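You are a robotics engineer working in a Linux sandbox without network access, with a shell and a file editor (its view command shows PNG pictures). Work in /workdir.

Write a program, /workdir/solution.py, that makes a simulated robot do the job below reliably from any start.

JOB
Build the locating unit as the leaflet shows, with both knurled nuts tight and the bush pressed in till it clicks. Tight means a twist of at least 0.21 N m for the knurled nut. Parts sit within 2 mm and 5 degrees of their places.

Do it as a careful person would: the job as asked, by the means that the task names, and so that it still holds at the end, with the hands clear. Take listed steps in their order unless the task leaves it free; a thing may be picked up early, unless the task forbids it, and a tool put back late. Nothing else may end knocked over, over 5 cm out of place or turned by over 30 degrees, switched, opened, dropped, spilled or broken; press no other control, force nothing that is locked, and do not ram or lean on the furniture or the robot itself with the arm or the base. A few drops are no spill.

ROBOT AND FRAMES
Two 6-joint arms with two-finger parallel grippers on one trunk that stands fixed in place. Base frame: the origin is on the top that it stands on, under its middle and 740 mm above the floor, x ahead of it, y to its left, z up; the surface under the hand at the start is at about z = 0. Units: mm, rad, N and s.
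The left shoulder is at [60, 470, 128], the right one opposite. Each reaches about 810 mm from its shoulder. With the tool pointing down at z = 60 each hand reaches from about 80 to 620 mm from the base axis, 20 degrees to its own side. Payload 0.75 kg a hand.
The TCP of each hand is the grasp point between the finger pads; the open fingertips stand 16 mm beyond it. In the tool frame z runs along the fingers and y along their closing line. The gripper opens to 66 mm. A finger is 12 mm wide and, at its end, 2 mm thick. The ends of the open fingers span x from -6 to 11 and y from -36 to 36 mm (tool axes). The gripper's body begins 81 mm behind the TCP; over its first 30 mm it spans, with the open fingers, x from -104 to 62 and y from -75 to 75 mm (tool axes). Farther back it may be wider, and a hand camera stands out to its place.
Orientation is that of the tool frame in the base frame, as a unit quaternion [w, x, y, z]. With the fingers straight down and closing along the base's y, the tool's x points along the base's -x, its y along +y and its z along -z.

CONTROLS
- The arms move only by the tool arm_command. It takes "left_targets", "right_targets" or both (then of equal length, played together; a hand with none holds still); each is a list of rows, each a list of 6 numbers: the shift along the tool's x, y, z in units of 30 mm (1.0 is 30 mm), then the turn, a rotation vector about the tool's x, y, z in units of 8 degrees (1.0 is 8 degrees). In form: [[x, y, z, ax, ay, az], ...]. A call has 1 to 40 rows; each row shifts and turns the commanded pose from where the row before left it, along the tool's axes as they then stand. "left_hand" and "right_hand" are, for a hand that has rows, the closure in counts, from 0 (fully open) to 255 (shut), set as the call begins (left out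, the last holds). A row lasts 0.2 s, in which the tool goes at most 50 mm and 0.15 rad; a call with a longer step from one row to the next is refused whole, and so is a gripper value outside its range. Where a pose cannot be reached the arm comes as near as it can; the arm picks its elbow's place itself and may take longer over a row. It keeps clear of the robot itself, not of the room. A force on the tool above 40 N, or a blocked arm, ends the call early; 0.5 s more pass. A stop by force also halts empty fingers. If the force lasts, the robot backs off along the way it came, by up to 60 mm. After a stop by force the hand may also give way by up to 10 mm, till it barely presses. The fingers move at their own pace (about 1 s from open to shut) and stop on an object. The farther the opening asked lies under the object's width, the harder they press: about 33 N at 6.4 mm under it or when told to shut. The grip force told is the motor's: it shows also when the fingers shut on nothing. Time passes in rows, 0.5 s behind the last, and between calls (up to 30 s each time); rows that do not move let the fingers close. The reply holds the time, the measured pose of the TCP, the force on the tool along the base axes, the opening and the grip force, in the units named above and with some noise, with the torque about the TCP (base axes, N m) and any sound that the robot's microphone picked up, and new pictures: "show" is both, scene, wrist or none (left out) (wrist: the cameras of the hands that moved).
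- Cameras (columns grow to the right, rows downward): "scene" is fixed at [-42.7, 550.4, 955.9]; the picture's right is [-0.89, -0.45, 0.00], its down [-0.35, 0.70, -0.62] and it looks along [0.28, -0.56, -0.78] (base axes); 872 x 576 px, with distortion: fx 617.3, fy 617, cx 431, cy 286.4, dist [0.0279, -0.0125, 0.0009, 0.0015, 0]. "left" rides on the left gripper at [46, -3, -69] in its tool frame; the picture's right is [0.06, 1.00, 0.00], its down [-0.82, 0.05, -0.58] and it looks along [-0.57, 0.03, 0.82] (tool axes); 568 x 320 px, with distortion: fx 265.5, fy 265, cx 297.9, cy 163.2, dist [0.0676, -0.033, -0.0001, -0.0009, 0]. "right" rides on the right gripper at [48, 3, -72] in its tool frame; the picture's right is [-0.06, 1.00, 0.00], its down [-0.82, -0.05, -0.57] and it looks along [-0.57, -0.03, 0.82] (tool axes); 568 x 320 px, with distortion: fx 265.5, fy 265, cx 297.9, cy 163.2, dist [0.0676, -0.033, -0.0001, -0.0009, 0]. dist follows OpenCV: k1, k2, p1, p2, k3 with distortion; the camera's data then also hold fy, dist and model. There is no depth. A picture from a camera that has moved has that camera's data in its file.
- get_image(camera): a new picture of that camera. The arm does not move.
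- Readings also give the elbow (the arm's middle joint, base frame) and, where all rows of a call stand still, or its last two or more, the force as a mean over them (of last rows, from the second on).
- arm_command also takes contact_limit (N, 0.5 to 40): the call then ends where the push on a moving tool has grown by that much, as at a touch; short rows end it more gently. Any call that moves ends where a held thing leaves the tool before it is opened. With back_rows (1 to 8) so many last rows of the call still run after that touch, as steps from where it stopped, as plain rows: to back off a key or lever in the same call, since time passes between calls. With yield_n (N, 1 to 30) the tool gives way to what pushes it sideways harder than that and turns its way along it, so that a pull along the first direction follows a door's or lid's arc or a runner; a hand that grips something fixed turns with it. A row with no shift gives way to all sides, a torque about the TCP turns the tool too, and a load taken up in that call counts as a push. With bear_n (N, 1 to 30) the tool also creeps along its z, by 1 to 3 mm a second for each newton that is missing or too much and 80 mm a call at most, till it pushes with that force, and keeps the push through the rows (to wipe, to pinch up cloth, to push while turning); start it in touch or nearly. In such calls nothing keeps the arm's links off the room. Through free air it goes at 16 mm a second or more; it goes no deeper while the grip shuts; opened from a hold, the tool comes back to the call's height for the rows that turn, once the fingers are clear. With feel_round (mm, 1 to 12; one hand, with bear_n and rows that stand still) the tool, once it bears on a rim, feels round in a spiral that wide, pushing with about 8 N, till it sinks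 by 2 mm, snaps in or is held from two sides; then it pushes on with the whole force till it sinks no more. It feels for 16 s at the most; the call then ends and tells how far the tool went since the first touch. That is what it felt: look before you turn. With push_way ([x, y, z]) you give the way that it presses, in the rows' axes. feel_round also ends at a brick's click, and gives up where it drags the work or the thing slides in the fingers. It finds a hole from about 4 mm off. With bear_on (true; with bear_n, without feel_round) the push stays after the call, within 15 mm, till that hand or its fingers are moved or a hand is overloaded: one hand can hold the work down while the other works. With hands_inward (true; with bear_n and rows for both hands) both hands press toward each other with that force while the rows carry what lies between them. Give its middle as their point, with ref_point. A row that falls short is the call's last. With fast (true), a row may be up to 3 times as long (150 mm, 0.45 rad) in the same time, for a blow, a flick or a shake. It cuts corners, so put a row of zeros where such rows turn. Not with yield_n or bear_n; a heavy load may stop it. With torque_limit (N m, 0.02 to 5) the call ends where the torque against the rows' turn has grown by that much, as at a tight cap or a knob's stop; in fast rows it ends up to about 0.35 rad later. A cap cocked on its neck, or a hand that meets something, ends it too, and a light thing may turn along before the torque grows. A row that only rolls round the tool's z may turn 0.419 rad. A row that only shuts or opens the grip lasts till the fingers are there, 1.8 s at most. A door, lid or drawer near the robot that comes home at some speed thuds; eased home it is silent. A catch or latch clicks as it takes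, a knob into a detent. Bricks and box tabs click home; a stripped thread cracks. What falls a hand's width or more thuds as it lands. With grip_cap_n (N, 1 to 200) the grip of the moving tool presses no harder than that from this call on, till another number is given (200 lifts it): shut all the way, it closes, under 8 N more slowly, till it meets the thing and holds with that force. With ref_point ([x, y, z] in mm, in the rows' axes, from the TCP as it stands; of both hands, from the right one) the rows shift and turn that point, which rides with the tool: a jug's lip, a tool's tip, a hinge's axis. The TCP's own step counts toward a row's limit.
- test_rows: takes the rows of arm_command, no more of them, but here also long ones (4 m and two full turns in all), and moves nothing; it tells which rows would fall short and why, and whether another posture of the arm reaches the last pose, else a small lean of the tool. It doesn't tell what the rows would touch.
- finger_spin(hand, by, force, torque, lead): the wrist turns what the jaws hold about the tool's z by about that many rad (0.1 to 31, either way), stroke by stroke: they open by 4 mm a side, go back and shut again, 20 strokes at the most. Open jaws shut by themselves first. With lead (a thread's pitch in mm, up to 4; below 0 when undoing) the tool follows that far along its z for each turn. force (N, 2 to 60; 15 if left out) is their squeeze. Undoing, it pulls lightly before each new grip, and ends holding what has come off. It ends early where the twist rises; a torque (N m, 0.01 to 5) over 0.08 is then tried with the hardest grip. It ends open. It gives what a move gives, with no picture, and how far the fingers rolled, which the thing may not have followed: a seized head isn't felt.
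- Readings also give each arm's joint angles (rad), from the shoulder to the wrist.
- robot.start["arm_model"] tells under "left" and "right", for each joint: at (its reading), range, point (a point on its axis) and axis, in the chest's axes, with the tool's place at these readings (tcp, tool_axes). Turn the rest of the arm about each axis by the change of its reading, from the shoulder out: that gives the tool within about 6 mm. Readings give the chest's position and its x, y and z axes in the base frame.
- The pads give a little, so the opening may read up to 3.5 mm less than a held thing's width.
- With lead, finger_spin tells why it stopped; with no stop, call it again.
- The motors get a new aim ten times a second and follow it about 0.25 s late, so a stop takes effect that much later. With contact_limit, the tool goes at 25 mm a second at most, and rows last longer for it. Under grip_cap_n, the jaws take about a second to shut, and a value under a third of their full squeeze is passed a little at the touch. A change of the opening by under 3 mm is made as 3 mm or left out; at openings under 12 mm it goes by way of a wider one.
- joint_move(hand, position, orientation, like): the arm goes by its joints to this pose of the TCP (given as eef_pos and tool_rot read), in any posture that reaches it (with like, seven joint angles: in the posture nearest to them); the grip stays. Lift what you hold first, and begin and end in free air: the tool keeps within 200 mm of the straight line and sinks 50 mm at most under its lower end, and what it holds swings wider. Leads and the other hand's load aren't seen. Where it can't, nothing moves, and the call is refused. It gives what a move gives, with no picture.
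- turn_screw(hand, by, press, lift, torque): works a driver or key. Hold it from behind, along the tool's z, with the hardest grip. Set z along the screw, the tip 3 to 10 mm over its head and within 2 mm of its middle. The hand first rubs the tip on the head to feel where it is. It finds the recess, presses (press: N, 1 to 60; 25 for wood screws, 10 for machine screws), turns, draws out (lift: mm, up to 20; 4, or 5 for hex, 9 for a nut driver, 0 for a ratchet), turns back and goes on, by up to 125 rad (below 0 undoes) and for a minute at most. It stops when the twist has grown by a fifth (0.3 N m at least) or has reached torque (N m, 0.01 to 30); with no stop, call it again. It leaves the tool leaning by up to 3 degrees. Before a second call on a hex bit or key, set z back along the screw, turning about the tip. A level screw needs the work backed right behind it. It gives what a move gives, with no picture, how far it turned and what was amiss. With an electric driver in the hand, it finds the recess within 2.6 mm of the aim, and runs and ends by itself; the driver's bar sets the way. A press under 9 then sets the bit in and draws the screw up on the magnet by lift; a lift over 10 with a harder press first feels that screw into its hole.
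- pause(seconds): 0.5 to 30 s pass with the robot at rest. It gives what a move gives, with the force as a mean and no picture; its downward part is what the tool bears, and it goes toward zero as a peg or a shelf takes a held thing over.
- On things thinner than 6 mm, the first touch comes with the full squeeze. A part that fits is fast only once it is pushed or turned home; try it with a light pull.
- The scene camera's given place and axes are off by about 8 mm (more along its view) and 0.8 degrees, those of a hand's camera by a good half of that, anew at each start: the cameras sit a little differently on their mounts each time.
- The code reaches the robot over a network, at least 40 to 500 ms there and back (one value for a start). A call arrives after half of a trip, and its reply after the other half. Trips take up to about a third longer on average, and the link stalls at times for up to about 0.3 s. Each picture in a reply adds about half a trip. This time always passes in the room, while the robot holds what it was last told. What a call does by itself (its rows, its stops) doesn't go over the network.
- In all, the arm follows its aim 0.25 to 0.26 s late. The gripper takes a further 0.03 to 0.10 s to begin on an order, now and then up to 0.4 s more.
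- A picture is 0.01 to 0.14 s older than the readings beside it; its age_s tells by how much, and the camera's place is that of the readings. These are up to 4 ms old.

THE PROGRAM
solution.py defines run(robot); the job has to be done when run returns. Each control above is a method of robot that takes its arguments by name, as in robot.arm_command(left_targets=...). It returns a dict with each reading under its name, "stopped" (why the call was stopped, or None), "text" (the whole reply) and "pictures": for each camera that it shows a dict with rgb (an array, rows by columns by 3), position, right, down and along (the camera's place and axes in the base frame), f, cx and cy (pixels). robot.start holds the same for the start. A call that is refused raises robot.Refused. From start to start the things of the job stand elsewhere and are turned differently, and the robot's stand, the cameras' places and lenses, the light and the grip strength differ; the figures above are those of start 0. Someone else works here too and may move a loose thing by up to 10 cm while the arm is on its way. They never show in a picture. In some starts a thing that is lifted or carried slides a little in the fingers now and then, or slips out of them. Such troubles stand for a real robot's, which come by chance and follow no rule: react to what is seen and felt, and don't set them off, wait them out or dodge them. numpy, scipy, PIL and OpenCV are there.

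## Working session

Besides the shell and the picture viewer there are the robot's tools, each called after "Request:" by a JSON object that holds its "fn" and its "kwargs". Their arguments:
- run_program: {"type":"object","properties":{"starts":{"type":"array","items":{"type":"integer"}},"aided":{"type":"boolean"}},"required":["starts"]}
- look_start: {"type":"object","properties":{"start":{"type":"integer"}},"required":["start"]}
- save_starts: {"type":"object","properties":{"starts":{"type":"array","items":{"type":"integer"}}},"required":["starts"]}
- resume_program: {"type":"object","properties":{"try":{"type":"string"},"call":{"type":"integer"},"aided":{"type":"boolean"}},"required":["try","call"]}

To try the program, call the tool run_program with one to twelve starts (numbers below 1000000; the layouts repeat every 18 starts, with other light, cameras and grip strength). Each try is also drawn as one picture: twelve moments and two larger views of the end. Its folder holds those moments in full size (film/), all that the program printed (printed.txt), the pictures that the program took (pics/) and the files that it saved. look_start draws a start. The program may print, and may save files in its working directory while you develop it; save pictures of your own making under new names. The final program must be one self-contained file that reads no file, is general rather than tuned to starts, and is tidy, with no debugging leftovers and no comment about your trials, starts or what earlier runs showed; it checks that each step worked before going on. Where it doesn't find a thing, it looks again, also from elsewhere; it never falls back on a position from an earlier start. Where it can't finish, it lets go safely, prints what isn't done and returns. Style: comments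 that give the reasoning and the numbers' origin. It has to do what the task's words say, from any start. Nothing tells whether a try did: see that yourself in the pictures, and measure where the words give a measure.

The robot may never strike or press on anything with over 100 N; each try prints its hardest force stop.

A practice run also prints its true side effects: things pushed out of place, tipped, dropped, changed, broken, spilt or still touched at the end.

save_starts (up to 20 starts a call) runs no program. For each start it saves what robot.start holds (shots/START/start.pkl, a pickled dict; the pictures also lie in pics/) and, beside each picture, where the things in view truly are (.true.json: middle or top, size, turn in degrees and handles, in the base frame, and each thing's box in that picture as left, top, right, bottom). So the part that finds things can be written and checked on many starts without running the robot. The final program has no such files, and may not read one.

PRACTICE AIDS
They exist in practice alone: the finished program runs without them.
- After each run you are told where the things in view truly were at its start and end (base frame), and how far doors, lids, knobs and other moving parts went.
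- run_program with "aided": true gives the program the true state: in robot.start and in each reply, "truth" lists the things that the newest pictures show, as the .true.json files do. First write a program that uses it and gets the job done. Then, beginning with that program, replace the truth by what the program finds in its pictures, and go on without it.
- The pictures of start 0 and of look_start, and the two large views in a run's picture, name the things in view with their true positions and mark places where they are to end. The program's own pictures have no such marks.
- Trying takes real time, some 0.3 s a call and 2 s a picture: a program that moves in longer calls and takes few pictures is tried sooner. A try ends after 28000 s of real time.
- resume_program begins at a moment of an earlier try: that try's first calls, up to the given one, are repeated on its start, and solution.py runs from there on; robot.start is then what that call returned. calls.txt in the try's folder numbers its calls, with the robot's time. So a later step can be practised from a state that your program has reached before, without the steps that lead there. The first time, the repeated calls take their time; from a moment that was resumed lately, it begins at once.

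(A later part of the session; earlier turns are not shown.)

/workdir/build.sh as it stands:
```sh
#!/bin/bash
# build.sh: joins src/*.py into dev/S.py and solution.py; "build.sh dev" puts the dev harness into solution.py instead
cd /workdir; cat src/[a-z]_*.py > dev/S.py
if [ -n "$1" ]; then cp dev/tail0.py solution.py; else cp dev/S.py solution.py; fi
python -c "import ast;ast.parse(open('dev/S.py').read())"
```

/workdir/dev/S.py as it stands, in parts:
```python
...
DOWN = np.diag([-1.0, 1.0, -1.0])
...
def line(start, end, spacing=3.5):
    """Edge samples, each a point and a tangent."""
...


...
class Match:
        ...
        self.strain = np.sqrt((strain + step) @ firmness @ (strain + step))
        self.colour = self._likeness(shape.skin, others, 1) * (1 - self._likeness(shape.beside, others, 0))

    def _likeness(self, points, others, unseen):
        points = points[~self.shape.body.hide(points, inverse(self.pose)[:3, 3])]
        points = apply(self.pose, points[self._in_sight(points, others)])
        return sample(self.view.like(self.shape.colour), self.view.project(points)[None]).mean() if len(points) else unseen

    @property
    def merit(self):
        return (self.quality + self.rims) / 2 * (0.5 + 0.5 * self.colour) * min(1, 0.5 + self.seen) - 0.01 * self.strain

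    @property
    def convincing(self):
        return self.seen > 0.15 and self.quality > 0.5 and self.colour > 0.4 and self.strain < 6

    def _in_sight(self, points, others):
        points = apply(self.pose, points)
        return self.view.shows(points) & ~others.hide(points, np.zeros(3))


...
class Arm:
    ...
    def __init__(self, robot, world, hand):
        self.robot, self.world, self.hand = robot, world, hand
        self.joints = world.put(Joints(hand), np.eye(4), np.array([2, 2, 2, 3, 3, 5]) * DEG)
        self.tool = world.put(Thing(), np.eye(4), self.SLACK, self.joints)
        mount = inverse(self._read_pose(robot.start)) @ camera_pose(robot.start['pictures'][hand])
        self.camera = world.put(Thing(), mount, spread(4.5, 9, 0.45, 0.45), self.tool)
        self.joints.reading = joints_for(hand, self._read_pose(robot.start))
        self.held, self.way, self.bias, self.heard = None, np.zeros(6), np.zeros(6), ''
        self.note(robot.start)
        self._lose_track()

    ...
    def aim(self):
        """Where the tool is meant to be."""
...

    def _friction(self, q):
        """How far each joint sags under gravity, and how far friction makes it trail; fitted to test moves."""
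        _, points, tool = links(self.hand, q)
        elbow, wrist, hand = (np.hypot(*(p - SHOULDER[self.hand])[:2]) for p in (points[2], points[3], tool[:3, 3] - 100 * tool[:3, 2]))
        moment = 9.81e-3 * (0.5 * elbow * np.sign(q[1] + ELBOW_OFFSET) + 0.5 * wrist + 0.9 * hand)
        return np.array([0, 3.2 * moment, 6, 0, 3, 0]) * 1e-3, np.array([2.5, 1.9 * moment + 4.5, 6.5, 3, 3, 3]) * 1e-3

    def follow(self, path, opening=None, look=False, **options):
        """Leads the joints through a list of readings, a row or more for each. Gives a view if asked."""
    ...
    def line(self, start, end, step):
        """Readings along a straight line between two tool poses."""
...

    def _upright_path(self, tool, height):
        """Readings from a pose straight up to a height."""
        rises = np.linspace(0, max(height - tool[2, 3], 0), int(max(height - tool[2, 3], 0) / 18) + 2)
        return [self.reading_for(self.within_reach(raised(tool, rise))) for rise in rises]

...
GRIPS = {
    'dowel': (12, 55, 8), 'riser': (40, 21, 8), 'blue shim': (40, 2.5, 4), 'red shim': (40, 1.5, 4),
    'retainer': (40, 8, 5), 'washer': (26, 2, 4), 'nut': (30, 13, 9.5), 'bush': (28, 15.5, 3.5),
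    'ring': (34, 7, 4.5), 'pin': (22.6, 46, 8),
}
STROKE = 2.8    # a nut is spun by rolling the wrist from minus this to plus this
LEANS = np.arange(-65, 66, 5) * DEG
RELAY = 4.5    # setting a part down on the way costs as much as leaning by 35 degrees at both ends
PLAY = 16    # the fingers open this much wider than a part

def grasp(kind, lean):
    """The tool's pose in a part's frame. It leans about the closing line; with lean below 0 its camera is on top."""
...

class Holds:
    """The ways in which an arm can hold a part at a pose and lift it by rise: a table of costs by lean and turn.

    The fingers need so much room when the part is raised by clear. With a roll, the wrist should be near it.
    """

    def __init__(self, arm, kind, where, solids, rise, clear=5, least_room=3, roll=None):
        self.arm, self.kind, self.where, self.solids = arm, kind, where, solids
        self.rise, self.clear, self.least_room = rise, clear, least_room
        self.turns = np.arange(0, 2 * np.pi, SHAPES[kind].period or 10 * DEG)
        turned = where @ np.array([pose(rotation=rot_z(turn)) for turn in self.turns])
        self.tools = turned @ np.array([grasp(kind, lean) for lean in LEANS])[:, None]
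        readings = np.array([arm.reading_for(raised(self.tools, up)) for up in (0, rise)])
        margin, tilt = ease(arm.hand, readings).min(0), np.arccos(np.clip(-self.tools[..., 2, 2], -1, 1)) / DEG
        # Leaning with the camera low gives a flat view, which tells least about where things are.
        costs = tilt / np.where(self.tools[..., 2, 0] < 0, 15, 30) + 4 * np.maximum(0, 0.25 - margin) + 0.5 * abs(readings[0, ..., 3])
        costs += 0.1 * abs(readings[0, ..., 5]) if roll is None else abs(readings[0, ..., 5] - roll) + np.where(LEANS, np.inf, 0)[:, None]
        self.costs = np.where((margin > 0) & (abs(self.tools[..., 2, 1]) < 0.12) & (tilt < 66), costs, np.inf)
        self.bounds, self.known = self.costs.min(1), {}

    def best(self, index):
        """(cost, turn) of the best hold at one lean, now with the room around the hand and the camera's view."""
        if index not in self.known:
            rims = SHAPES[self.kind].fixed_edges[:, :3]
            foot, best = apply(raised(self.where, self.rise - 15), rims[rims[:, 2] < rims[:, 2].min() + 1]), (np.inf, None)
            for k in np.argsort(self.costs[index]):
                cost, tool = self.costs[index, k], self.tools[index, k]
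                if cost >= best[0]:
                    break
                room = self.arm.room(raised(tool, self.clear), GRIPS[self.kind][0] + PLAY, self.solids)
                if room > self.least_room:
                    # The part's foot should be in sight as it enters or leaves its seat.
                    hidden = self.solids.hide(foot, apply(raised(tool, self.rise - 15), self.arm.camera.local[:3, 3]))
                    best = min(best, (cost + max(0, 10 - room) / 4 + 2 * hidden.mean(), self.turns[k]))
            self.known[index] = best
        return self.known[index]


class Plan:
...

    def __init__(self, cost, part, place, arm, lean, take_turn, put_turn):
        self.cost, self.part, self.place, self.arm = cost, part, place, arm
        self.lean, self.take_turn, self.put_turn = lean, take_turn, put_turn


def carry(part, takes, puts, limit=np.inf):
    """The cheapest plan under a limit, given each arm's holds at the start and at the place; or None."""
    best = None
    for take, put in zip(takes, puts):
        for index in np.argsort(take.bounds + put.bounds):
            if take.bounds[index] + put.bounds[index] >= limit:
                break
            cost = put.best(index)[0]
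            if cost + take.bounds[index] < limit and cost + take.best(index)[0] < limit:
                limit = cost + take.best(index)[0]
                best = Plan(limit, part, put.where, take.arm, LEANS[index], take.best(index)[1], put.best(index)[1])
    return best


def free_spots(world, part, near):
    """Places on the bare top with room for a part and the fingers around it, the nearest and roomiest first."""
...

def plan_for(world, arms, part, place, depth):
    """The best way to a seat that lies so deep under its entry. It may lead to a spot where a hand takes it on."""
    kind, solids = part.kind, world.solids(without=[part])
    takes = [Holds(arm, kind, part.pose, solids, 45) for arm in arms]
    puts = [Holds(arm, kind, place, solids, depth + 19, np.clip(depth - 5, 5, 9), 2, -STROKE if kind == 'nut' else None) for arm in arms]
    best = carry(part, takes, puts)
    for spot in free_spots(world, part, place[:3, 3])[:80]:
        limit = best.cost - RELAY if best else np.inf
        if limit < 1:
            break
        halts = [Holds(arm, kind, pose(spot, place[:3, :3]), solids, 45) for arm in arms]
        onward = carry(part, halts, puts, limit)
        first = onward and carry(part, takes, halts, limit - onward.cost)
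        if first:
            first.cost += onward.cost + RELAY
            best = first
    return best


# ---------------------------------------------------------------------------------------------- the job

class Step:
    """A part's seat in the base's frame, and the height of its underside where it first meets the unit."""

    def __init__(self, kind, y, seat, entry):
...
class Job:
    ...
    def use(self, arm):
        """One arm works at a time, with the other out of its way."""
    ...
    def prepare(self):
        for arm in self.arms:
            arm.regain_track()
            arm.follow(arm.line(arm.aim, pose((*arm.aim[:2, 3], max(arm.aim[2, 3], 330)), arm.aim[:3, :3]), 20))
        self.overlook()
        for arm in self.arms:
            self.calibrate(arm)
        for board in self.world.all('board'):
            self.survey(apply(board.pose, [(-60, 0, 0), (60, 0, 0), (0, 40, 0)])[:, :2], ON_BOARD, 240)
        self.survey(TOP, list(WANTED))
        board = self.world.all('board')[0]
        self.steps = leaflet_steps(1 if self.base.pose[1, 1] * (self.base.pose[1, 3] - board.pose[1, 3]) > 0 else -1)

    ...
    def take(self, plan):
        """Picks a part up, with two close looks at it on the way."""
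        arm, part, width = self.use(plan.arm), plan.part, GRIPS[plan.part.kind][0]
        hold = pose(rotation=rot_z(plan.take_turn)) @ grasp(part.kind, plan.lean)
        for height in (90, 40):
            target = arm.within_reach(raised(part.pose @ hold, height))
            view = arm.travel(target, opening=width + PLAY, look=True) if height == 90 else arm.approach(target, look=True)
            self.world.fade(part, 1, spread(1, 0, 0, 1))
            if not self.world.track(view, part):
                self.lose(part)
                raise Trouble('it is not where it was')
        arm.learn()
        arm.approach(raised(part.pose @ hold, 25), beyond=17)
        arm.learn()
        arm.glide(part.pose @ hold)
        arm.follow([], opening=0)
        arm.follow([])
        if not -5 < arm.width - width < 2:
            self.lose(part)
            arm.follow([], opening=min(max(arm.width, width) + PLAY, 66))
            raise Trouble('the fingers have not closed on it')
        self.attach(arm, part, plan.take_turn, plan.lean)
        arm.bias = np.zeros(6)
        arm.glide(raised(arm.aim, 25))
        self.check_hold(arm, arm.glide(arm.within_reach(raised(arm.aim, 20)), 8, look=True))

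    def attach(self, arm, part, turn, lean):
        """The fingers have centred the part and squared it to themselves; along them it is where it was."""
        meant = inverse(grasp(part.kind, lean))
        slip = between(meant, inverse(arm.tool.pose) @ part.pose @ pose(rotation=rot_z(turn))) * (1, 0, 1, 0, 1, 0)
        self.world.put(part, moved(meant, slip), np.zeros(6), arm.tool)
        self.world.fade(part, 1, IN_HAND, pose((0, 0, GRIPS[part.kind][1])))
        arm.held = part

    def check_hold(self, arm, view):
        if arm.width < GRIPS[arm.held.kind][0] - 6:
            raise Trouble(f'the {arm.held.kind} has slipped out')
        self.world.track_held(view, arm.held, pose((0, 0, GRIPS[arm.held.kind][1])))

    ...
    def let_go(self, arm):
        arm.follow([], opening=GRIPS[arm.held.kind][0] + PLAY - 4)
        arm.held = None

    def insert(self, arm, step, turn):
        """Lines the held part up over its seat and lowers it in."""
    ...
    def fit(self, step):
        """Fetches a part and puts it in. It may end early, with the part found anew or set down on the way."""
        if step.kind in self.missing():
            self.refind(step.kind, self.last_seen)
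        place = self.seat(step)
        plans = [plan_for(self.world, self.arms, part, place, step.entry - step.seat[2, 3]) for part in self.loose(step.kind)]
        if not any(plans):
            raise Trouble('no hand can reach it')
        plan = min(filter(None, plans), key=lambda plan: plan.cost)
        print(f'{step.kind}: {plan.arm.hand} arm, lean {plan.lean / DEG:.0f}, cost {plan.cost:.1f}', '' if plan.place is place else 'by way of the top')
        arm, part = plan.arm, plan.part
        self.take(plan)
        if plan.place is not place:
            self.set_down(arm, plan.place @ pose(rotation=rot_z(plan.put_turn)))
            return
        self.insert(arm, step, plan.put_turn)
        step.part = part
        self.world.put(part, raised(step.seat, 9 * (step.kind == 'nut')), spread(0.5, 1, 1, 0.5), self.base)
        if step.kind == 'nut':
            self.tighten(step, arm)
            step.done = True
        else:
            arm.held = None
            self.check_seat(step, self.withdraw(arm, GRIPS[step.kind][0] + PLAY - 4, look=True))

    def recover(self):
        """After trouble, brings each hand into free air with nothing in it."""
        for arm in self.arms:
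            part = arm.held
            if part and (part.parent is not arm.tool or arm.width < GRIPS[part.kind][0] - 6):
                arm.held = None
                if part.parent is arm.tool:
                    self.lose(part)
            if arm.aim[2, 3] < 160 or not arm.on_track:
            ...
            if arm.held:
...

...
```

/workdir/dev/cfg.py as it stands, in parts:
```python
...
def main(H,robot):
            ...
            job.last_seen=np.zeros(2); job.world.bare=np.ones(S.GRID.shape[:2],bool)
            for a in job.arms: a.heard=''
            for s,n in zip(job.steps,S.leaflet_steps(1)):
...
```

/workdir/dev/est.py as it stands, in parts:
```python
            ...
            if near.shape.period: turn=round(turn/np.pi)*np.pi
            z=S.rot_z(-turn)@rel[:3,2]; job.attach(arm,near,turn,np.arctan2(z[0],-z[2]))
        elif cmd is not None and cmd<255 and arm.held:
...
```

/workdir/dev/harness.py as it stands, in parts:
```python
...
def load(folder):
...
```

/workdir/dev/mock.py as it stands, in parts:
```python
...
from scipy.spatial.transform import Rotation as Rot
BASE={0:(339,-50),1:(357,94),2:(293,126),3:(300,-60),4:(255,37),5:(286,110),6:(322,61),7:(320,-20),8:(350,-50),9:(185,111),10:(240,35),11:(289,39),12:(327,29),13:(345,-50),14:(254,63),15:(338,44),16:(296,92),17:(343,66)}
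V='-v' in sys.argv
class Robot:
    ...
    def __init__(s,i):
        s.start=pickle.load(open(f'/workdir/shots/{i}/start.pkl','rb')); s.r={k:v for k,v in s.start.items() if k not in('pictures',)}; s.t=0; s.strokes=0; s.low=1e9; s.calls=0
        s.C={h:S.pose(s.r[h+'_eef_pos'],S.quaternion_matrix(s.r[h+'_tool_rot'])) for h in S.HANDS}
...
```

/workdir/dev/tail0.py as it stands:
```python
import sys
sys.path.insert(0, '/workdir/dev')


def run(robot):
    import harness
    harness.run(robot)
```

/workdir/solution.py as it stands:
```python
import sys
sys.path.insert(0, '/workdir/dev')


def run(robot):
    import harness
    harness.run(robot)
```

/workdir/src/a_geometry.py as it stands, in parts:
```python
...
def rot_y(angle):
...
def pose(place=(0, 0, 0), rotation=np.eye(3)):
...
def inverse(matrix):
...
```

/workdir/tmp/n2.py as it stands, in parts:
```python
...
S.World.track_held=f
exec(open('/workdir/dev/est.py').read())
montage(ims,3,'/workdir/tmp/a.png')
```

```bash
cd /workdir && export OMP_NUM_THREADS=1 OPENBLAS_NUM_THREADS=1; python - <<'E'
import sys,pickle; sys.path.insert(0,'dev'); from ed import *
for i in range(18):
    st=pickle.load(open(f'shots/{i}/start.pkl','rb')); print(i,st['left_eef_pos'],st['right_eef_pos'])
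sub('e','_upright_path','upright_path')
sub('g',"arm.follow(arm.line(arm.aim, pose((*arm.aim[:2, 3], max(arm.aim[2, 3], 330)), arm.aim[:3, :3]), 20))","arm.follow(arm.upright_path(arm.aim, 330))")
sub('f',"'riser': (40, 21, 8)","'riser': (40, 23, 8)")
cut('f',"PLAY = 16","class Holds",'''PLAY = 16    # the fingers open this much wider than a part, where there is room


class Grip:
    """How a kind of part is pinched: with so much play for the open fingers, and a plate so far off its middle."""

    def __init__(self, kind, play=PLAY, shift=0):
        self.kind, (self.width, height, past) = kind, GRIPS[kind]
        self.opening, self.pinch = self.width + play, pose((shift, 0, height))
        # The pads' middle is 2 mm off the tool's axis, but a nut has to lie on that axis to be spun.
        self.reach = pose((0 if kind == 'nut' else -2, 0, past - 16))

    def tool(self, lean):
        """The tool's pose in the part's frame. It leans about the closing line; below 0 its camera is on top."""
        return self.pinch @ pose(rotation=rot_y(-lean) @ DOWN) @ self.reach


''')
sub('f',"def __init__(self, arm, kind, where, solids, rise, clear=5, least_room=3, roll=None):\n        self.arm, self.kind, self.where, self.solids = arm, kind, where, solids","def __init__(self, arm, grip, where, solids, rise, clear=5, least_room=3, roll=None):\n        self.arm, self.grip, self.where, self.solids = arm, grip, where, solids")
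sub('f',"SHAPES[kind].period or 10","SHAPES[grip.kind].period or 10")
sub('f',"[grasp(kind, lean) for lean in LEANS]","[grip.tool(lean) for lean in LEANS]")
sub('f',"SHAPES[self.kind].fixed_edges","SHAPES[self.grip.kind].fixed_edges")
sub('f',"GRIPS[self.kind][0] + PLAY, self.solids","self.grip.opening, self.solids")
sub('f',"""part, place, arm, lean, take_turn, put_turn):
        self.cost, self.part, self.place, self.arm = cost, part, place, arm
""","""part, place, arm, grip, lean, take_turn, put_turn):
        self.cost, self.part, self.place, self.arm, self.grip = cost, part, place, arm, grip
""")
sub('f',"put.where, take.arm, LEANS[index]","put.where, take.arm, take.grip, LEANS[index]")
cut('f',"def plan_for(",None,'''def plan_for(world, arms, part, place, depth):
    """The best way to a seat that lies so deep under its entry. It may lead to a spot where a hand takes it on."""
    solids, roll, best = world.solids(without=[part]), -STROKE if part.kind == 'nut' else None, None
    for play, shift in ((PLAY, 0), (9, 0), (9, 22), (9, -22))[:4 if part.shape.period else 2]:
        grip = Grip(part.kind, play, shift)
        takes = [Holds(arm, grip, part.pose, solids, 45) for arm in arms]
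        puts = [Holds(arm, grip, place, solids, depth + 19, np.clip(depth - 5, 5, 9), 2, roll) for arm in arms]
        best = carry(part, takes, puts)
        for spot in free_spots(world, part, place[:3, 3])[:80]:
            limit = best.cost - RELAY if best else np.inf
            if limit < 1:
                break
            halts = [Holds(arm, grip, pose(spot, place[:3, :3]), solids, 45) for arm in arms]
            onward = carry(part, halts, puts, limit)
            first = onward and carry(part, takes, halts, limit - onward.cost)
            if first:
                first.cost += onward.cost + RELAY
                best = first
        if best:
            break
    return best


''')
sub('g',"        arm, part, width = self.use(plan.arm), plan.part, GRIPS[plan.part.kind][0]\n","        arm, part, grip = self.use(plan.arm), plan.part, plan.grip\n")
sub('g',"@ grasp(part.kind, plan.lean)","@ grip.tool(plan.lean)")
sub('g',"opening=width + PLAY, look=True","opening=grip.opening, look=True")
sub('g',"arm.width - width < 2","arm.width - grip.width < 2")
sub('g',"opening=min(max(arm.width, width) + PLAY, 66))","opening=min(max(arm.width + 8, grip.opening), 66))")
sub('g',"self.attach(arm, part, plan.take_turn, plan.lean)","self.attach(arm, part, grip, plan.take_turn, plan.lean)")
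sub('g',"def attach(self, arm, part, turn, lean):","def attach(self, arm, part, grip, turn, lean):")
sub('g',"meant = inverse(grasp(part.kind, lean))","meant = inverse(grip.tool(lean))")
sub('g',"IN_HAND, pose((0, 0, GRIPS[part.kind][1])))\n        arm.held = part","IN_HAND, grip.pinch)\n        arm.held, arm.grip = part, grip")
sub('g',"if arm.width < GRIPS[arm.held.kind][0] - 6:","if not arm.holding:")
sub('g',"arm.held, pose((0, 0, GRIPS[arm.held.kind][1])))","arm.held, arm.grip.pinch)")
sub('g',"opening=GRIPS[arm.held.kind][0] + PLAY - 4)","opening=arm.grip.width + 12)")
sub('g',"GRIPS[step.kind][0] + PLAY - 4, look","arm.grip.width + 12, look")
sub('g',"arm.width < GRIPS[part.kind][0] - 6):","not arm.holding):")
sub('e',"self.held, self.way, self.bias, self.heard = None, np.zeros(6), np.zeros(6), ''","self.held, self.grip, self.heard = None, None, ''")
sub('e',"    def _friction(self, q):",'''    @property
    def holding(self):
        """The pads give by up to 3.5 mm; fingers that are closer than that have lost their part."""
        return self.width > self.grip.width - 5

    def _friction(self, q):''')
sub('/workdir/dev/mock.py',"13:(345,-50)","13:(340,-51)")
sub('/workdir/dev/est.py',"job.attach(arm,near,turn","job.attach(arm,near,S.Grip(kind),turn")
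E
./build.sh dev;  time (python dev/mock.py 1 3 13 > tmp/m1.txt & python dev/mock.py 9 10 > tmp/m2.txt; wait); cat tmp/m1.txt tmp/m2.txt
```

```text
0 [300.4, 470.2, 322.6] [321.7, -409.9, 327.0]
1 [309.1, 173.0, 250.3] [343.4, -87.5, 248.9]
2 [310.6, 170.6, 250.4] [272.2, -100.4, 294.8]
3 [289.0, 29.2, 247.9] [340.7, -342.3, 294.3]
4 [336.5, 111.7, 249.0] [316.0, -160.2, 249.7]
5 [327.2, 135.7, 250.0] [301.8, -184.8, 250.9]
6 [330.7, 127.8, 250.0] [303.1, -183.3, 250.7]
7 [351.4, 50.8, 248.9] [301.3, -187.6, 300.6]
8 [396.6, 469.7, 293.0] [323.5, -368.9, 298.6]
9 [326.4, 262.5, 287.5] [350.2, -58.1, 248.6]
10 [346.5, 75.4, 248.9] [341.3, -241.3, 250.5]
11 [289.8, 17.9, 248.4] [325.9, -261.9, 291.8]
12 [342.8, 90.9, 249.2] [306.0, -178.8, 250.8]
13 [300.5, 469.9, 326.0] [339.8, -407.1, 336.9]
14 [272.4, 101.8, 294.6] [316.6, -159.6, 293.3]
15 [337.0, 110.2, 248.8] [307.3, -176.4, 250.9]
16 [313.5, 165.0, 250.4] [338.2, -104.7, 249.9]
17 [338.4, 104.9, 249.4] [310.6, -170.5, 300.8]
1 912s 320 calls  dow:L-25/2.2 dow:R-15/1.8 ris:L-40/4.8 blu:L0/0.2 red:L-35/3.5 ret:L0/0.1 was:R-35/4.4 was:R-10/2.4 nut:R0/6.1>L0/0.6 nut:R0/6.0>L0/0.8 bus:R-25/3.4 rin:R-25/2.8 pin:L-15/2.4 []
3 739s 282 calls  dow:R0/0.0 dow:R0/0.2 ris:L-10/1.6 blu:L-10/1.3 red:L-10/1.3 ret:L-10/1.6 was:R0/0.7 was:R0/0.6 nut:R0/0.4 nut:R0/0.4 bus:R0/0.6 rin:R0/0.9 pin:R-35/4.1 []
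13 748s 283 calls  dow:R0/0.0 dow:R0/0.2 ris:R0/1.8 blu:L-10/1.5 red:L-10/1.6 ret:L-10/1.7 was:R0/0.6 was:R0/0.6 nut:R0/0.4 nut:R0/0.4 bus:R0/0.6 rin:R0/0.0 pin:R0/0.3 []
9 907s 317 calls  dow:L-10/2.0 dow:R-20/2.7 ris:L-25/3.8 blu:L0/0.8 red:L0/0.8 ret:L0/0.7 was:R-25/4.3 was:R-5/2.2 nut:R0/6.0>L0/0.5 nut:R0/6.4>L0/0.9 bus:R-10/3.0 rin:R-10/2.3 pin:R-45/5.3 []
10 815s 296 calls ['green shim'] dow:R0/0.7 dow:R0/0.8 ris:L-5/1.9 blu:L0/0.6 red:L0/0.6 ret:L0/0.5 was:R-5/2.1 was:R0/1.3 nut:R0/5.8>L0/0.4 nut:R0/1.5 bus:R0/1.7 rin:L-45/7.5 pin:R0/0.6 []
real	0m18.938s
user	0m35.736s
sys	0m0.248s
```

```bash
cd /workdir && sed -i 's/^UPTO=.*/UPTO=9/' dev/cfg.py && sed -i "s/for a in job.arms: a.heard=''/for a in job.arms: a.heard=''; a.grip=None/" dev/cfg.py
```

```text
(no output)
```

Request:
{"fn": "resume_program", "kwargs": {"try": "011_start0", "call": 188, "aided": true}}

```text
start 0: the program ran to its end; ended at 695 s after 52 calls; force stops 0; side effects: none; picture: runs/013_start0/film.png
truly, at the start (base frame, mm): riser block middle [175.0, -102.0, 15.0], turned 165.0 degrees; blue shim middle [307.0, 351.0, 23.0], turned -60.0 degrees; red shim middle [177.0, 276.0, 22.0], turned -60.0 degrees; pin retainer middle [317.0, 150.0, 7.0], turned -163.0 degrees; dowel middle [442.0, -228.0, 38.0], turned 101.0 degrees; thick washer middle [477.0, -410.0, 36.0], turned 101.0 degrees; dowel middle [454.0, -287.0, 38.0], turned 101.0 degrees; thick washer middle [403.0, -424.0, 36.0], turned 101.0 degrees; rest ring middle [205.0, -12.0, 6.0], turned 122.0 degrees; bullet nose pin middle [317.0, -227.0, 37.0], turned 113.0 degrees; knurled nut middle [367.0, -232.0, 32.0], turned 101.0 degrees; knurled nut middle [379.0, -296.0, 32.0],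 turned 101.0 degrees; pin bush middle [391.0, -360.0, 31.0], turned 101.0 degrees; parts board middle [419.0, -319.0, 19.0], turned -79.0 degrees; green shim middle [242.0, 313.0, 22.0], turned -60.0 degrees; shim rest middle [242.0, 313.0, 10.0], turned -60.0 degrees
truly, at the end (base frame, mm): riser block middle [340.0, -50.0, 39.0], turned -90.0 degrees; blue shim middle [340.0, -49.0, 57.0], turned 89.0 degrees; red shim middle [340.0, -49.0, 61.0], turned 89.0 degrees; pin retainer middle [340.0, -49.0, 69.0], turned -91.0 degrees; thick washer middle [340.0, -97.0, 78.0], turned 148.0 degrees; dowel middle [340.0, -76.0, 37.0], turned 157.0 degrees; thick washer middle [340.0, -2.0, 78.0], turned 147.0 degrees; rest ring middle [205.0, -12.0, 6.0], turned 122.0 degrees; bullet nose pin middle [317.0, -227.0, 37.0], turned 113.0 degrees; knurled nut middle [340.0, -2.0, 90.0], turned -11.0 degrees; knurled nut middle [379.0, -296.0, 32.0], turned 101.0 degrees; pin bush middle [391.0, -360.0, 31.0], turned 101.0 degrees; leaflet middle [664.0, -21.0, 133.0], turned -89.0 degrees; green shim middle [242.0, 313.0, 22.0], turned -60.0 degrees; parts board middle [419.0, -319.0, 19.0], turned -79.0 degrees; shim rest middle [242.0, 313.0, 10.0], turned -60.0 degrees
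[188 546s] == checkpoint nut
/workdir/dev/S.py:1103: RuntimeWarning: overflow encountered in multiply
  bare = 5 * cv2.distanceTransform(cv2.medianBlur(world.bare.astype(np.uint8), 3), cv2.DIST_L2, 3)[::5, ::5].ravel()
[188 546s] nut: right arm, lean 0, cost 0.3 
[199 578s]     over the seat, off by [ 0.39 -1.28  0.68] mm [-0.02  0.25  0.19] deg
[200 580s]     over the seat, off by [ 0.47  0.85 -0.85] mm [ 0.1  -0.04  0.  ] deg
[201 584s]     over the seat, off by [ 0.24 -1.02  3.59] mm [-0.24  0.12 -0.1 ] deg
[202 586s]     lowered to 86.5, lag 3.04, off [-0.45  0.46] [12.5, 18.9, 6.1]
[203 587s]     end: part at [-0.47  0.46  9.89 -0.    0.01 -0.  ]
[204 591s]     twist 0.04 q6 2.79 w 28.1
[205 595s]     stroke 0: found True nut at [ 0.06 -0.5   8.53 -0.   -0.   -0.  ] tool miss [ 0.3  0.5 10.2]
[208 604s]     twist 0.03 q6 2.80 w 26.2
[209 609s]     stroke 1: found True nut at [-0.07 -1.07  7.46 -0.    0.    0.  ] tool miss [ 0.7  0.3 -5.4]
[212 618s]     twist 0.10 q6 2.80 w 26.2
[213 622s]     stroke 2: found True nut at [-0.44 -0.56  6.62 -0.01  0.01 -0.  ] tool miss [ 3.4  0.2 -5.2]
[216 631s]     twist 0.04 q6 2.80 w 26.6
[217 636s]     stroke 3: found True nut at [-0.38 -0.64  5.16 -0.02 -0.   -0.  ] tool miss [ 2.6  0.1 -5.4]
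[220 645s]    !! arm_command stopped in row 14 (right hand): the torque grew by the amount asked; the commanded pose is now the measured one stopped in row 14 (right hand): the torque grew by the amount asked; the commanded pose is now the measured one
[220 645s]     twist -0.02 q6 1.90 w 26.2
[221 646s]     twist 0.06 q6 1.908 goal 1.925 w 25.8
[228 669s]     twist 0.08 q6 2.79 w 28.5
[229 673s]     stroke 5: found True nut at [-0.35 -0.27  1.62 -0.   -0.02  0.  ] tool miss [ 2.2  0.3 -4.7]
[232 682s]     twist 0.24 q6 2.79 w 27.0
[233 684s]     twist 0.23 q6 2.818 goal 2.830 w 27.0
[234 685s]     twist 0.39 q6 2.842 goal 2.860 w 27.0
[235 687s]     twist 0.31 q6 2.873 goal 2.890 w 27.0
[236 688s]     twist 0.32 q6 2.897 goal 2.920 w 26.6
[237 689s]     twist 0.33 q6 2.931 goal 2.950 w 26.6
[238 691s]     twist 0.39 q6 2.953 goal 2.980 w 26.6
[240 694s]    TRUTH nut ([340.0, -2.0, 90.0], -11.0, 0, [80.0, 100.0]) seat [339.1  -2.8  79.6]
[240 694s] == checkpoint end
[240 694s] cpu 5 s
```

```bash
cd /workdir; cat runs/013*/printed.txt | cut -c1-260
```

```text
[188 546s] == checkpoint nut
/workdir/dev/S.py:1103: RuntimeWarning: overflow encountered in multiply
  bare = 5 * cv2.distanceTransform(cv2.medianBlur(world.bare.astype(np.uint8), 3), cv2.DIST_L2, 3)[::5, ::5].ravel()
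[188 546s] nut: right arm, lean 0, cost 0.3 
[199 578s]     over the seat, off by [ 0.39 -1.28  0.68] mm [-0.02  0.25  0.19] deg
[200 580s]     over the seat, off by [ 0.47  0.85 -0.85] mm [ 0.1  -0.04  0.  ] deg
[201 584s]     over the seat, off by [ 0.24 -1.02  3.59] mm [-0.24  0.12 -0.1 ] deg
[202 586s]     lowered to 86.5, lag 3.04, off [-0.45  0.46] [12.5, 18.9, 6.1]
[203 587s]     end: part at [-0.47  0.46  9.89 -0.    0.01 -0.  ]
[204 591s]     twist 0.04 q6 2.79 w 28.1
[205 595s]     stroke 0: found True nut at [ 0.06 -0.5   8.53 -0.   -0.   -0.  ] tool miss [ 0.3  0.5 10.2]
[208 604s]     twist 0.03 q6 2.80 w 26.2
[209 609s]     stroke 1: found True nut at [-0.07 -1.07  7.46 -0.    0.    0.  ] tool miss [ 0.7  0.3 -5.4]
[212 618s]     twist 0.10 q6 2.80 w 26.2
[213 622s]     stroke 2: found True nut at [-0.44 -0.56  6.62 -0.01  0.01 -0.  ] tool miss [ 3.4  0.2 -5.2]
[216 631s]     twist 0.04 q6 2.80 w 26.6
[217 636s]     stroke 3: found True nut at [-0.38 -0.64  5.16 -0.02 -0.   -0.  ] tool miss [ 2.6  0.1 -5.4]
[220 645s]    !! arm_command stopped in row 14 (right hand): the torque grew by the amount asked; the commanded pose is now the measured one stopped in row 14 (right hand): the torque grew by the amount asked; the commanded pose is now the measured one
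[220 645s]     twist -0.02 q6 1.90 w 26.2
[221 646s]     twist 0.06 q6 1.908 goal 1.925 w 25.8
[228 669s]     twist 0.08 q6 2.79 w 28.5
[229 673s]     stroke 5: found True nut at [-0.35 -0.27  1.62 -0.   -0.02  0.  ] tool miss [ 2.2  0.3 -4.7]
[232 682s]     twist 0.24 q6 2.79 w 27.0
[233 684s]     twist 0.23 q6 2.818 goal 2.830 w 27.0
[234 685s]     twist 0.39 q6 2.842 goal 2.860 w 27.0
[235 687s]     twist 0.31 q6 2.873 goal 2.890 w 27.0
[236 688s]     twist 0.32 q6 2.897 goal 2.920 w 26.6
[237 689s]     twist 0.33 q6 2.931 goal 2.950 w 26.6
[238 691s]     twist 0.39 q6 2.953 goal 2.980 w 26.6
[240 694s]    TRUTH nut ([340.0, -2.0, 90.0], -11.0, 0, [80.0, 100.0]) seat [339.1  -2.8  79.6]
[240 694s] == checkpoint end
[240 694s] cpu 5 s
```

```bash
cd /workdir && export OMP_NUM_THREADS=1 OPENBLAS_NUM_THREADS=1; python dev/lg.py 013_start0 194 240 right "knurled" | sed 's/, (\[379.0, -296.0, 32.0\], 101.0, 0)//' | cut -c1-200;  python dev/ov.py 013_start0 203 205 209 229 c=2 s=0.7
```

```text
194 559 arm_comm [1] [365.6, -233.5, 41.9] F [2.3, 1.0, 9.6] T [-0.16, 0.23, -0.01] w 28.1 32.8 q6 0.108  [([367.0, -233.0, 32.0], 101.0, 0)]
195 562 arm_comm [10] [366.4, -234.2, 67.5] F [0.5, 0.7, -8.3] T [0.16, -0.25, 0.04] w 28.1 33.1 q6 0.087  [([368.0, -234.0, 57.0], 102.0, 1)]
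196 564 arm_comm [5] [367.0, -233.8, 88.2] F [1.1, 1.6, -8.2] T [0.18, -0.22, 0.0] w 28.1 33.1 q6 0.093  [([369.0, -233.0, 78.0], 102.0, 1)]
197 572 arm_comm [40] [344.4, -9.2, 147.8] F [-12.6, -20.1, -7.2] T [0.25, -0.09, -0.03] w 28.1 33.6 q6 -2.663  [([345.0, -7.0, 138.0], -79.0, 1)]
198 574 arm_comm [3] [342.8, -6.1, 148.2] F [-12.1, -21.2, -7.8] T [0.15, -0.2, -0.04] w 28.1 33.0 q6 -2.728  [([343.0, -4.0, 139.0], -75.0, 1)]
199 578 arm_comm [12] [338.2, -2.6, 114.5] F [13.4, 20.6, 2.6] T [-0.33, 0.05, 0.01] w 28.1 33.4 q6 -2.721  [([339.0, -1.0, 105.0], -75.0, 1)]
200 580 arm_comm [10] [339.2, -4.3, 112.8] F [15.0, 22.7, 2.3] T [-0.26, 0.08, 0.0] w 28.1 33.1 q6 -2.723  [([340.0, -3.0, 103.0], -75.0, 1)]
201 584 arm_comm [10] [338.4, -2.8, 117.1] F [9.9, 14.5, 2.0] T [-0.22, 0.21, 0.05] w 28.1 32.9 q6 -2.721  [([339.0, -1.0, 108.0], -75.0, 1)]
202 586 arm_comm [4] [339.6, -3.8, 108.4] F [12.5, 18.9, 6.1] T [-0.37, 0.28, -0.02] w 28.1 33.3 q6 -2.721  [([340.0, -2.0, 99.0], -76.0, 0)]
203 587 arm_comm [2] [339.6, -3.8, 108.4] F [12.0, 17.1, 3.6] T [-0.3, 0.29, -0.01] w 28.1 32.6 q6 -2.721  [([340.0, -2.0, 99.0], -76.0, 0)]
204 591 arm_comm [16, 0.15, 255] [339.1, -3.5, 107.2] F [7.1, 10.7, -2.9] T [-0.36, 0.18, 0.05] w 28.1 32.7 q6 2.793  [([340.0, -2.0, 97.0], -31.0, 0)]
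205 595 arm_comm [17, 94] [338.6, -3.5, 107.8] F [8.7, 11.9, 1.6] T [-0.13, 0.01, -0.02] w 41.0 0.0 q6 -2.801  [([340.0, -2.0, 97.0], -31.0, 0)]
206 599 arm_comm [11, 94] [340.5, -3.5, 104.8] F [12.6, 18.8, 3.0] T [-0.3, 0.1, 0.05] w 41.0 0.1 q6 -2.709  [([340.0, -2.0, 97.0], -31.0, 0)]
207 600 arm_comm [3] [337.4, -4.2, 95.8] F [1.4, 1.7, 4.8] T [-0.23, 0.14, 0.0] w 41.0 0.0 q6 -2.705  [([340.0, -2.0, 97.0], -31.0, 0)]
208 604 arm_comm [16, 0.15, 255] [338.7, -5.3, 93.2] F [-2.7, -9.2, 2.5] T [0.3, 0.06, 0.02] w 26.2 33.4 q6 2.798  [([340.0, -2.0, 96.0], 14.0, 0)]
209 609 arm_comm [17, 94] [337.8, -3.7, 92.2] F [-3.1, -5.7, -0.2] T [0.18, -0.26, 0.0] w 41.0 0.0 q6 -2.801  [([340.0, -2.0, 96.0], 61.0, 0)]
210 612 arm_comm [11, 94] [338.4, -2.9, 101.7] F [2.2, 0.9, 4.9] T [-0.2, 0.25, 0.04] w 41.0 0.1 q6 -2.709  [([340.0, -2.0, 96.0], 61.0, 0)]
211 613 arm_comm [3] [337.7, -3.5, 94.4] F [3.8, 4.5, 4.6] T [-0.27, 0.07, 0.03] w 41.0 0.0 q6 -2.709  [([340.0, -2.0, 96.0], 61.0, 0)]
212 618 arm_comm [16, 0.15, 255] [338.8, -4.8, 92.0] F [-8.9, -15.4, 0.7] T [0.32, -0.31, 0.08] w 26.2 33.0 q6 2.796  [([340.0, -2.0, 95.0], 106.0, 0)]
213 622 arm_comm [17, 94] [336.3, -5.2, 91.8] F [2.9, 4.6, 5.6] T [-0.36, -0.03, -0.05] w 42.6 1.3 q6 -2.801  [([340.0, -2.0, 95.0], 106.0, 0)]
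214 626 arm_comm [11, 94] [339.1, -3.8, 100.3] F [1.9, 3.0, 5.6] T [-0.31, 0.08, 0.02] w 42.2 0.0 q6 -2.709  [([340.0, -2.0, 95.0], 106.0, 0)]
215 627 arm_comm [3] [338.6, -4.1, 97.1] F [-1.0, -0.6, 3.9] T [-0.31, 0.09, 0.02] w 42.2 0.1 q6 -2.709  [([340.0, -2.0, 95.0], 106.0, 0)]
216 631 arm_comm [16, 0.15, 255] [339.0, -4.5, 94.5] F [-1.4, -3.7, 4.4] T [-0.12, 0.05, 0.04] w 26.6 32.8 q6 2.798  [([340.0, -2.0, 94.0], 150.0, 0)]
217 636 arm_comm [17, 94] [336.9, -4.7, 91.9] F [6.9, 10.1, 8.3] T [-0.29, 0.01, -0.1] w 41.4 0.4 q6 -2.793  [([340.0, -2.0, 94.0], 150.0, 0)]
218 639 arm_comm [11, 94] [338.7, -4.7, 102.6] F [13.5, 20.6, 2.9] T [-0.32, 0.07, 0.05] w 41.4 0.1 q6 -2.709  [([340.0, -2.0, 94.0], 150.0, 0)]
219 640 arm_comm [3] [337.5, -4.1, 92.8] F [-10.2, -18.7, -3.9] T [0.28, -0.13, 0.0] w 41.4 0.0 q6 -2.707  [([340.0, -2.0, 94.0], 150.0, 0)]
220 645 arm_comm [16, 0.15, 255] [338.3, -2.6, 92.2] F [5.7, 9.9, 6.9] T [0.19, -0.24, -0.03] w 26.2 32.9 q6 1.894 stopped in row 14 (right hand): the torque grew by the amount asked; the commanded po
221 646 arm_comm [3] [338.3, -2.6, 92.3] F [-3.6, -5.6, -3.7] T [0.1, -0.21, 0.05] w 25.8 33.5 q6 1.906  [([340.0, -2.0, 93.0], -101.0, 0)]
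222 648 arm_comm [1, 94] [337.7, -3.0, 93.9] F [-8.5, -15.2, -3.4] T [0.33, -0.09, 0.0] w 42.2 0.0 q6 1.913  [([340.0, -2.0, 93.0], -101.0, 0)]
223 650 arm_comm [9] [337.9, -2.6, 123.2] F [-12.6, -20.3, -5.8] T [0.21, -0.27, -0.02] w 42.2 0.2 q6 1.916  [([340.0, -2.0, 93.0], -101.0, 0)]
224 651 joint_mo [] [338.2, -3.0, 120.0] F [-0.2, 0.2, 4.1] T [0.0, 0.03, -0.02] w 42.2 0.0 q6 1.916  [([340.0, -2.0, 93.0], -101.0, 0)]
225 660 arm_comm [40, 94] [338.6, -2.9, 130.9] F [14.6, 23.8, 4.1] T [-0.21, 0.19, -0.02] w 42.2 0.1 q6 -2.704  [([340.0, -2.0, 93.0], -101.0, 0)]
226 663 arm_comm [11, 94] [336.8, -2.3, 100.7] F [1.0, 0.8, 3.8] T [-0.19, 0.13, 0.03] w 42.2 0.0 q6 -2.7  [([340.0, -2.0, 93.0], -101.0, 0)]
227 664 arm_comm [3] [336.8, -2.2, 98.4] F [1.0, 3.0, 4.6] T [-0.29, 0.07, -0.03] w 42.2 0.0 q6 -2.71  [([340.0, -2.0, 93.0], -101.0, 0)]
228 669 arm_comm [16, 0.15, 255] [338.9, -3.5, 95.6] F [-1.1, -1.3, 3.1] T [-0.22, -0.22, 0.08] w 28.5 33.1 q6 2.793  [([340.0, -2.0, 91.0], -56.0, 0)]
229 673 arm_comm [17, 94] [338.0, -3.7, 94.2] F [-6.7, -12.4, -2.4] T [0.2, -0.02, -0.05] w 41.4 0.1 q6 -2.798  [([340.0, -2.0, 91.0], -56.0, 0)]
230 676 arm_comm [11, 94] [341.1, -2.5, 108.6] F [12.4, 19.6, 3.0] T [-0.28, 0.08, 0.05] w 41.4 0.1 q6 -2.709  [([340.0, -2.0, 91.0], -56.0, 0)]
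231 678 arm_comm [3] [339.7, -3.1, 94.7] F [-9.3, -17.5, -3.5] T [0.27, -0.08, -0.01] w 41.4 0.0 q6 -2.698  [([340.0, -2.0, 91.0], -56.0, 0)]
232 682 arm_comm [16, 0.15, 255] [339.6, -2.5, 92.1] F [3.5, 4.5, 5.0] T [-0.1, 0.3, 0.25] w 27.0 32.8 q6 2.791  [([340.0, -2.0, 90.0], -3.0, 0)]
233 684 arm_comm [3] [339.6, -2.6, 92.1] F [-7.3, -14.3, -0.5] T [0.32, 0.03, 0.22] w 27.0 32.9 q6 2.817  [([340.0, -2.0, 90.0], -4.0, 0)]
234 685 arm_comm [3] [339.5, -2.8, 92.1] F [-6.1, -13.1, -0.3] T [0.35, 0.08, 0.38] w 27.0 32.8 q6 2.84  [([340.0, -2.0, 90.0], -5.0, 0)]
235 687 arm_comm [3] [339.6, -2.9, 92.1] F [9.9, 13.7, 11.4] T [-0.23, 0.58, 0.33] w 27.0 32.9 q6 2.871  [([340.0, -2.0, 90.0], -6.0, 0)]
236 688 arm_comm [3] [339.6, -2.9, 92.1] F [-1.4, -4.9, 1.6] T [0.2, -0.02, 0.31] w 26.6 33.4 q6 2.897  [([340.0, -2.0, 90.0], -7.0, 0)]
237 689 arm_comm [3] [339.6, -3.0, 92.1] F [0.0, -3.7, 1.8] T [0.12, 0.06, 0.33] w 26.6 33.2 q6 2.93  [([340.0, -2.0, 90.0], -9.0, 0)]
238 691 arm_comm [3] [339.6, -3.0, 92.1] F [-5.3, -13.6, 0.5] T [0.34, -0.01, 0.38] w 26.6 32.9 q6 2.953  [([340.0, -2.0, 90.0], -10.0, 0)]
239 692 arm_comm [1, 94] [345.0, -6.5, 92.2] F [0.1, -6.4, 3.0] T [0.07, -0.07, 0.02] w 41.0 0.1 q6 2.983  [([340.0, -2.0, 90.0], -11.0, 0)]
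240 694 arm_comm [9] [338.8, -2.0, 130.2] F [-10.6, -18.4, -5.6] T [0.3, -0.06, 0.02] w 41.8 0.0 q6 2.985  [([340.0, -2.0, 90.0], -11.0, 0)]
```

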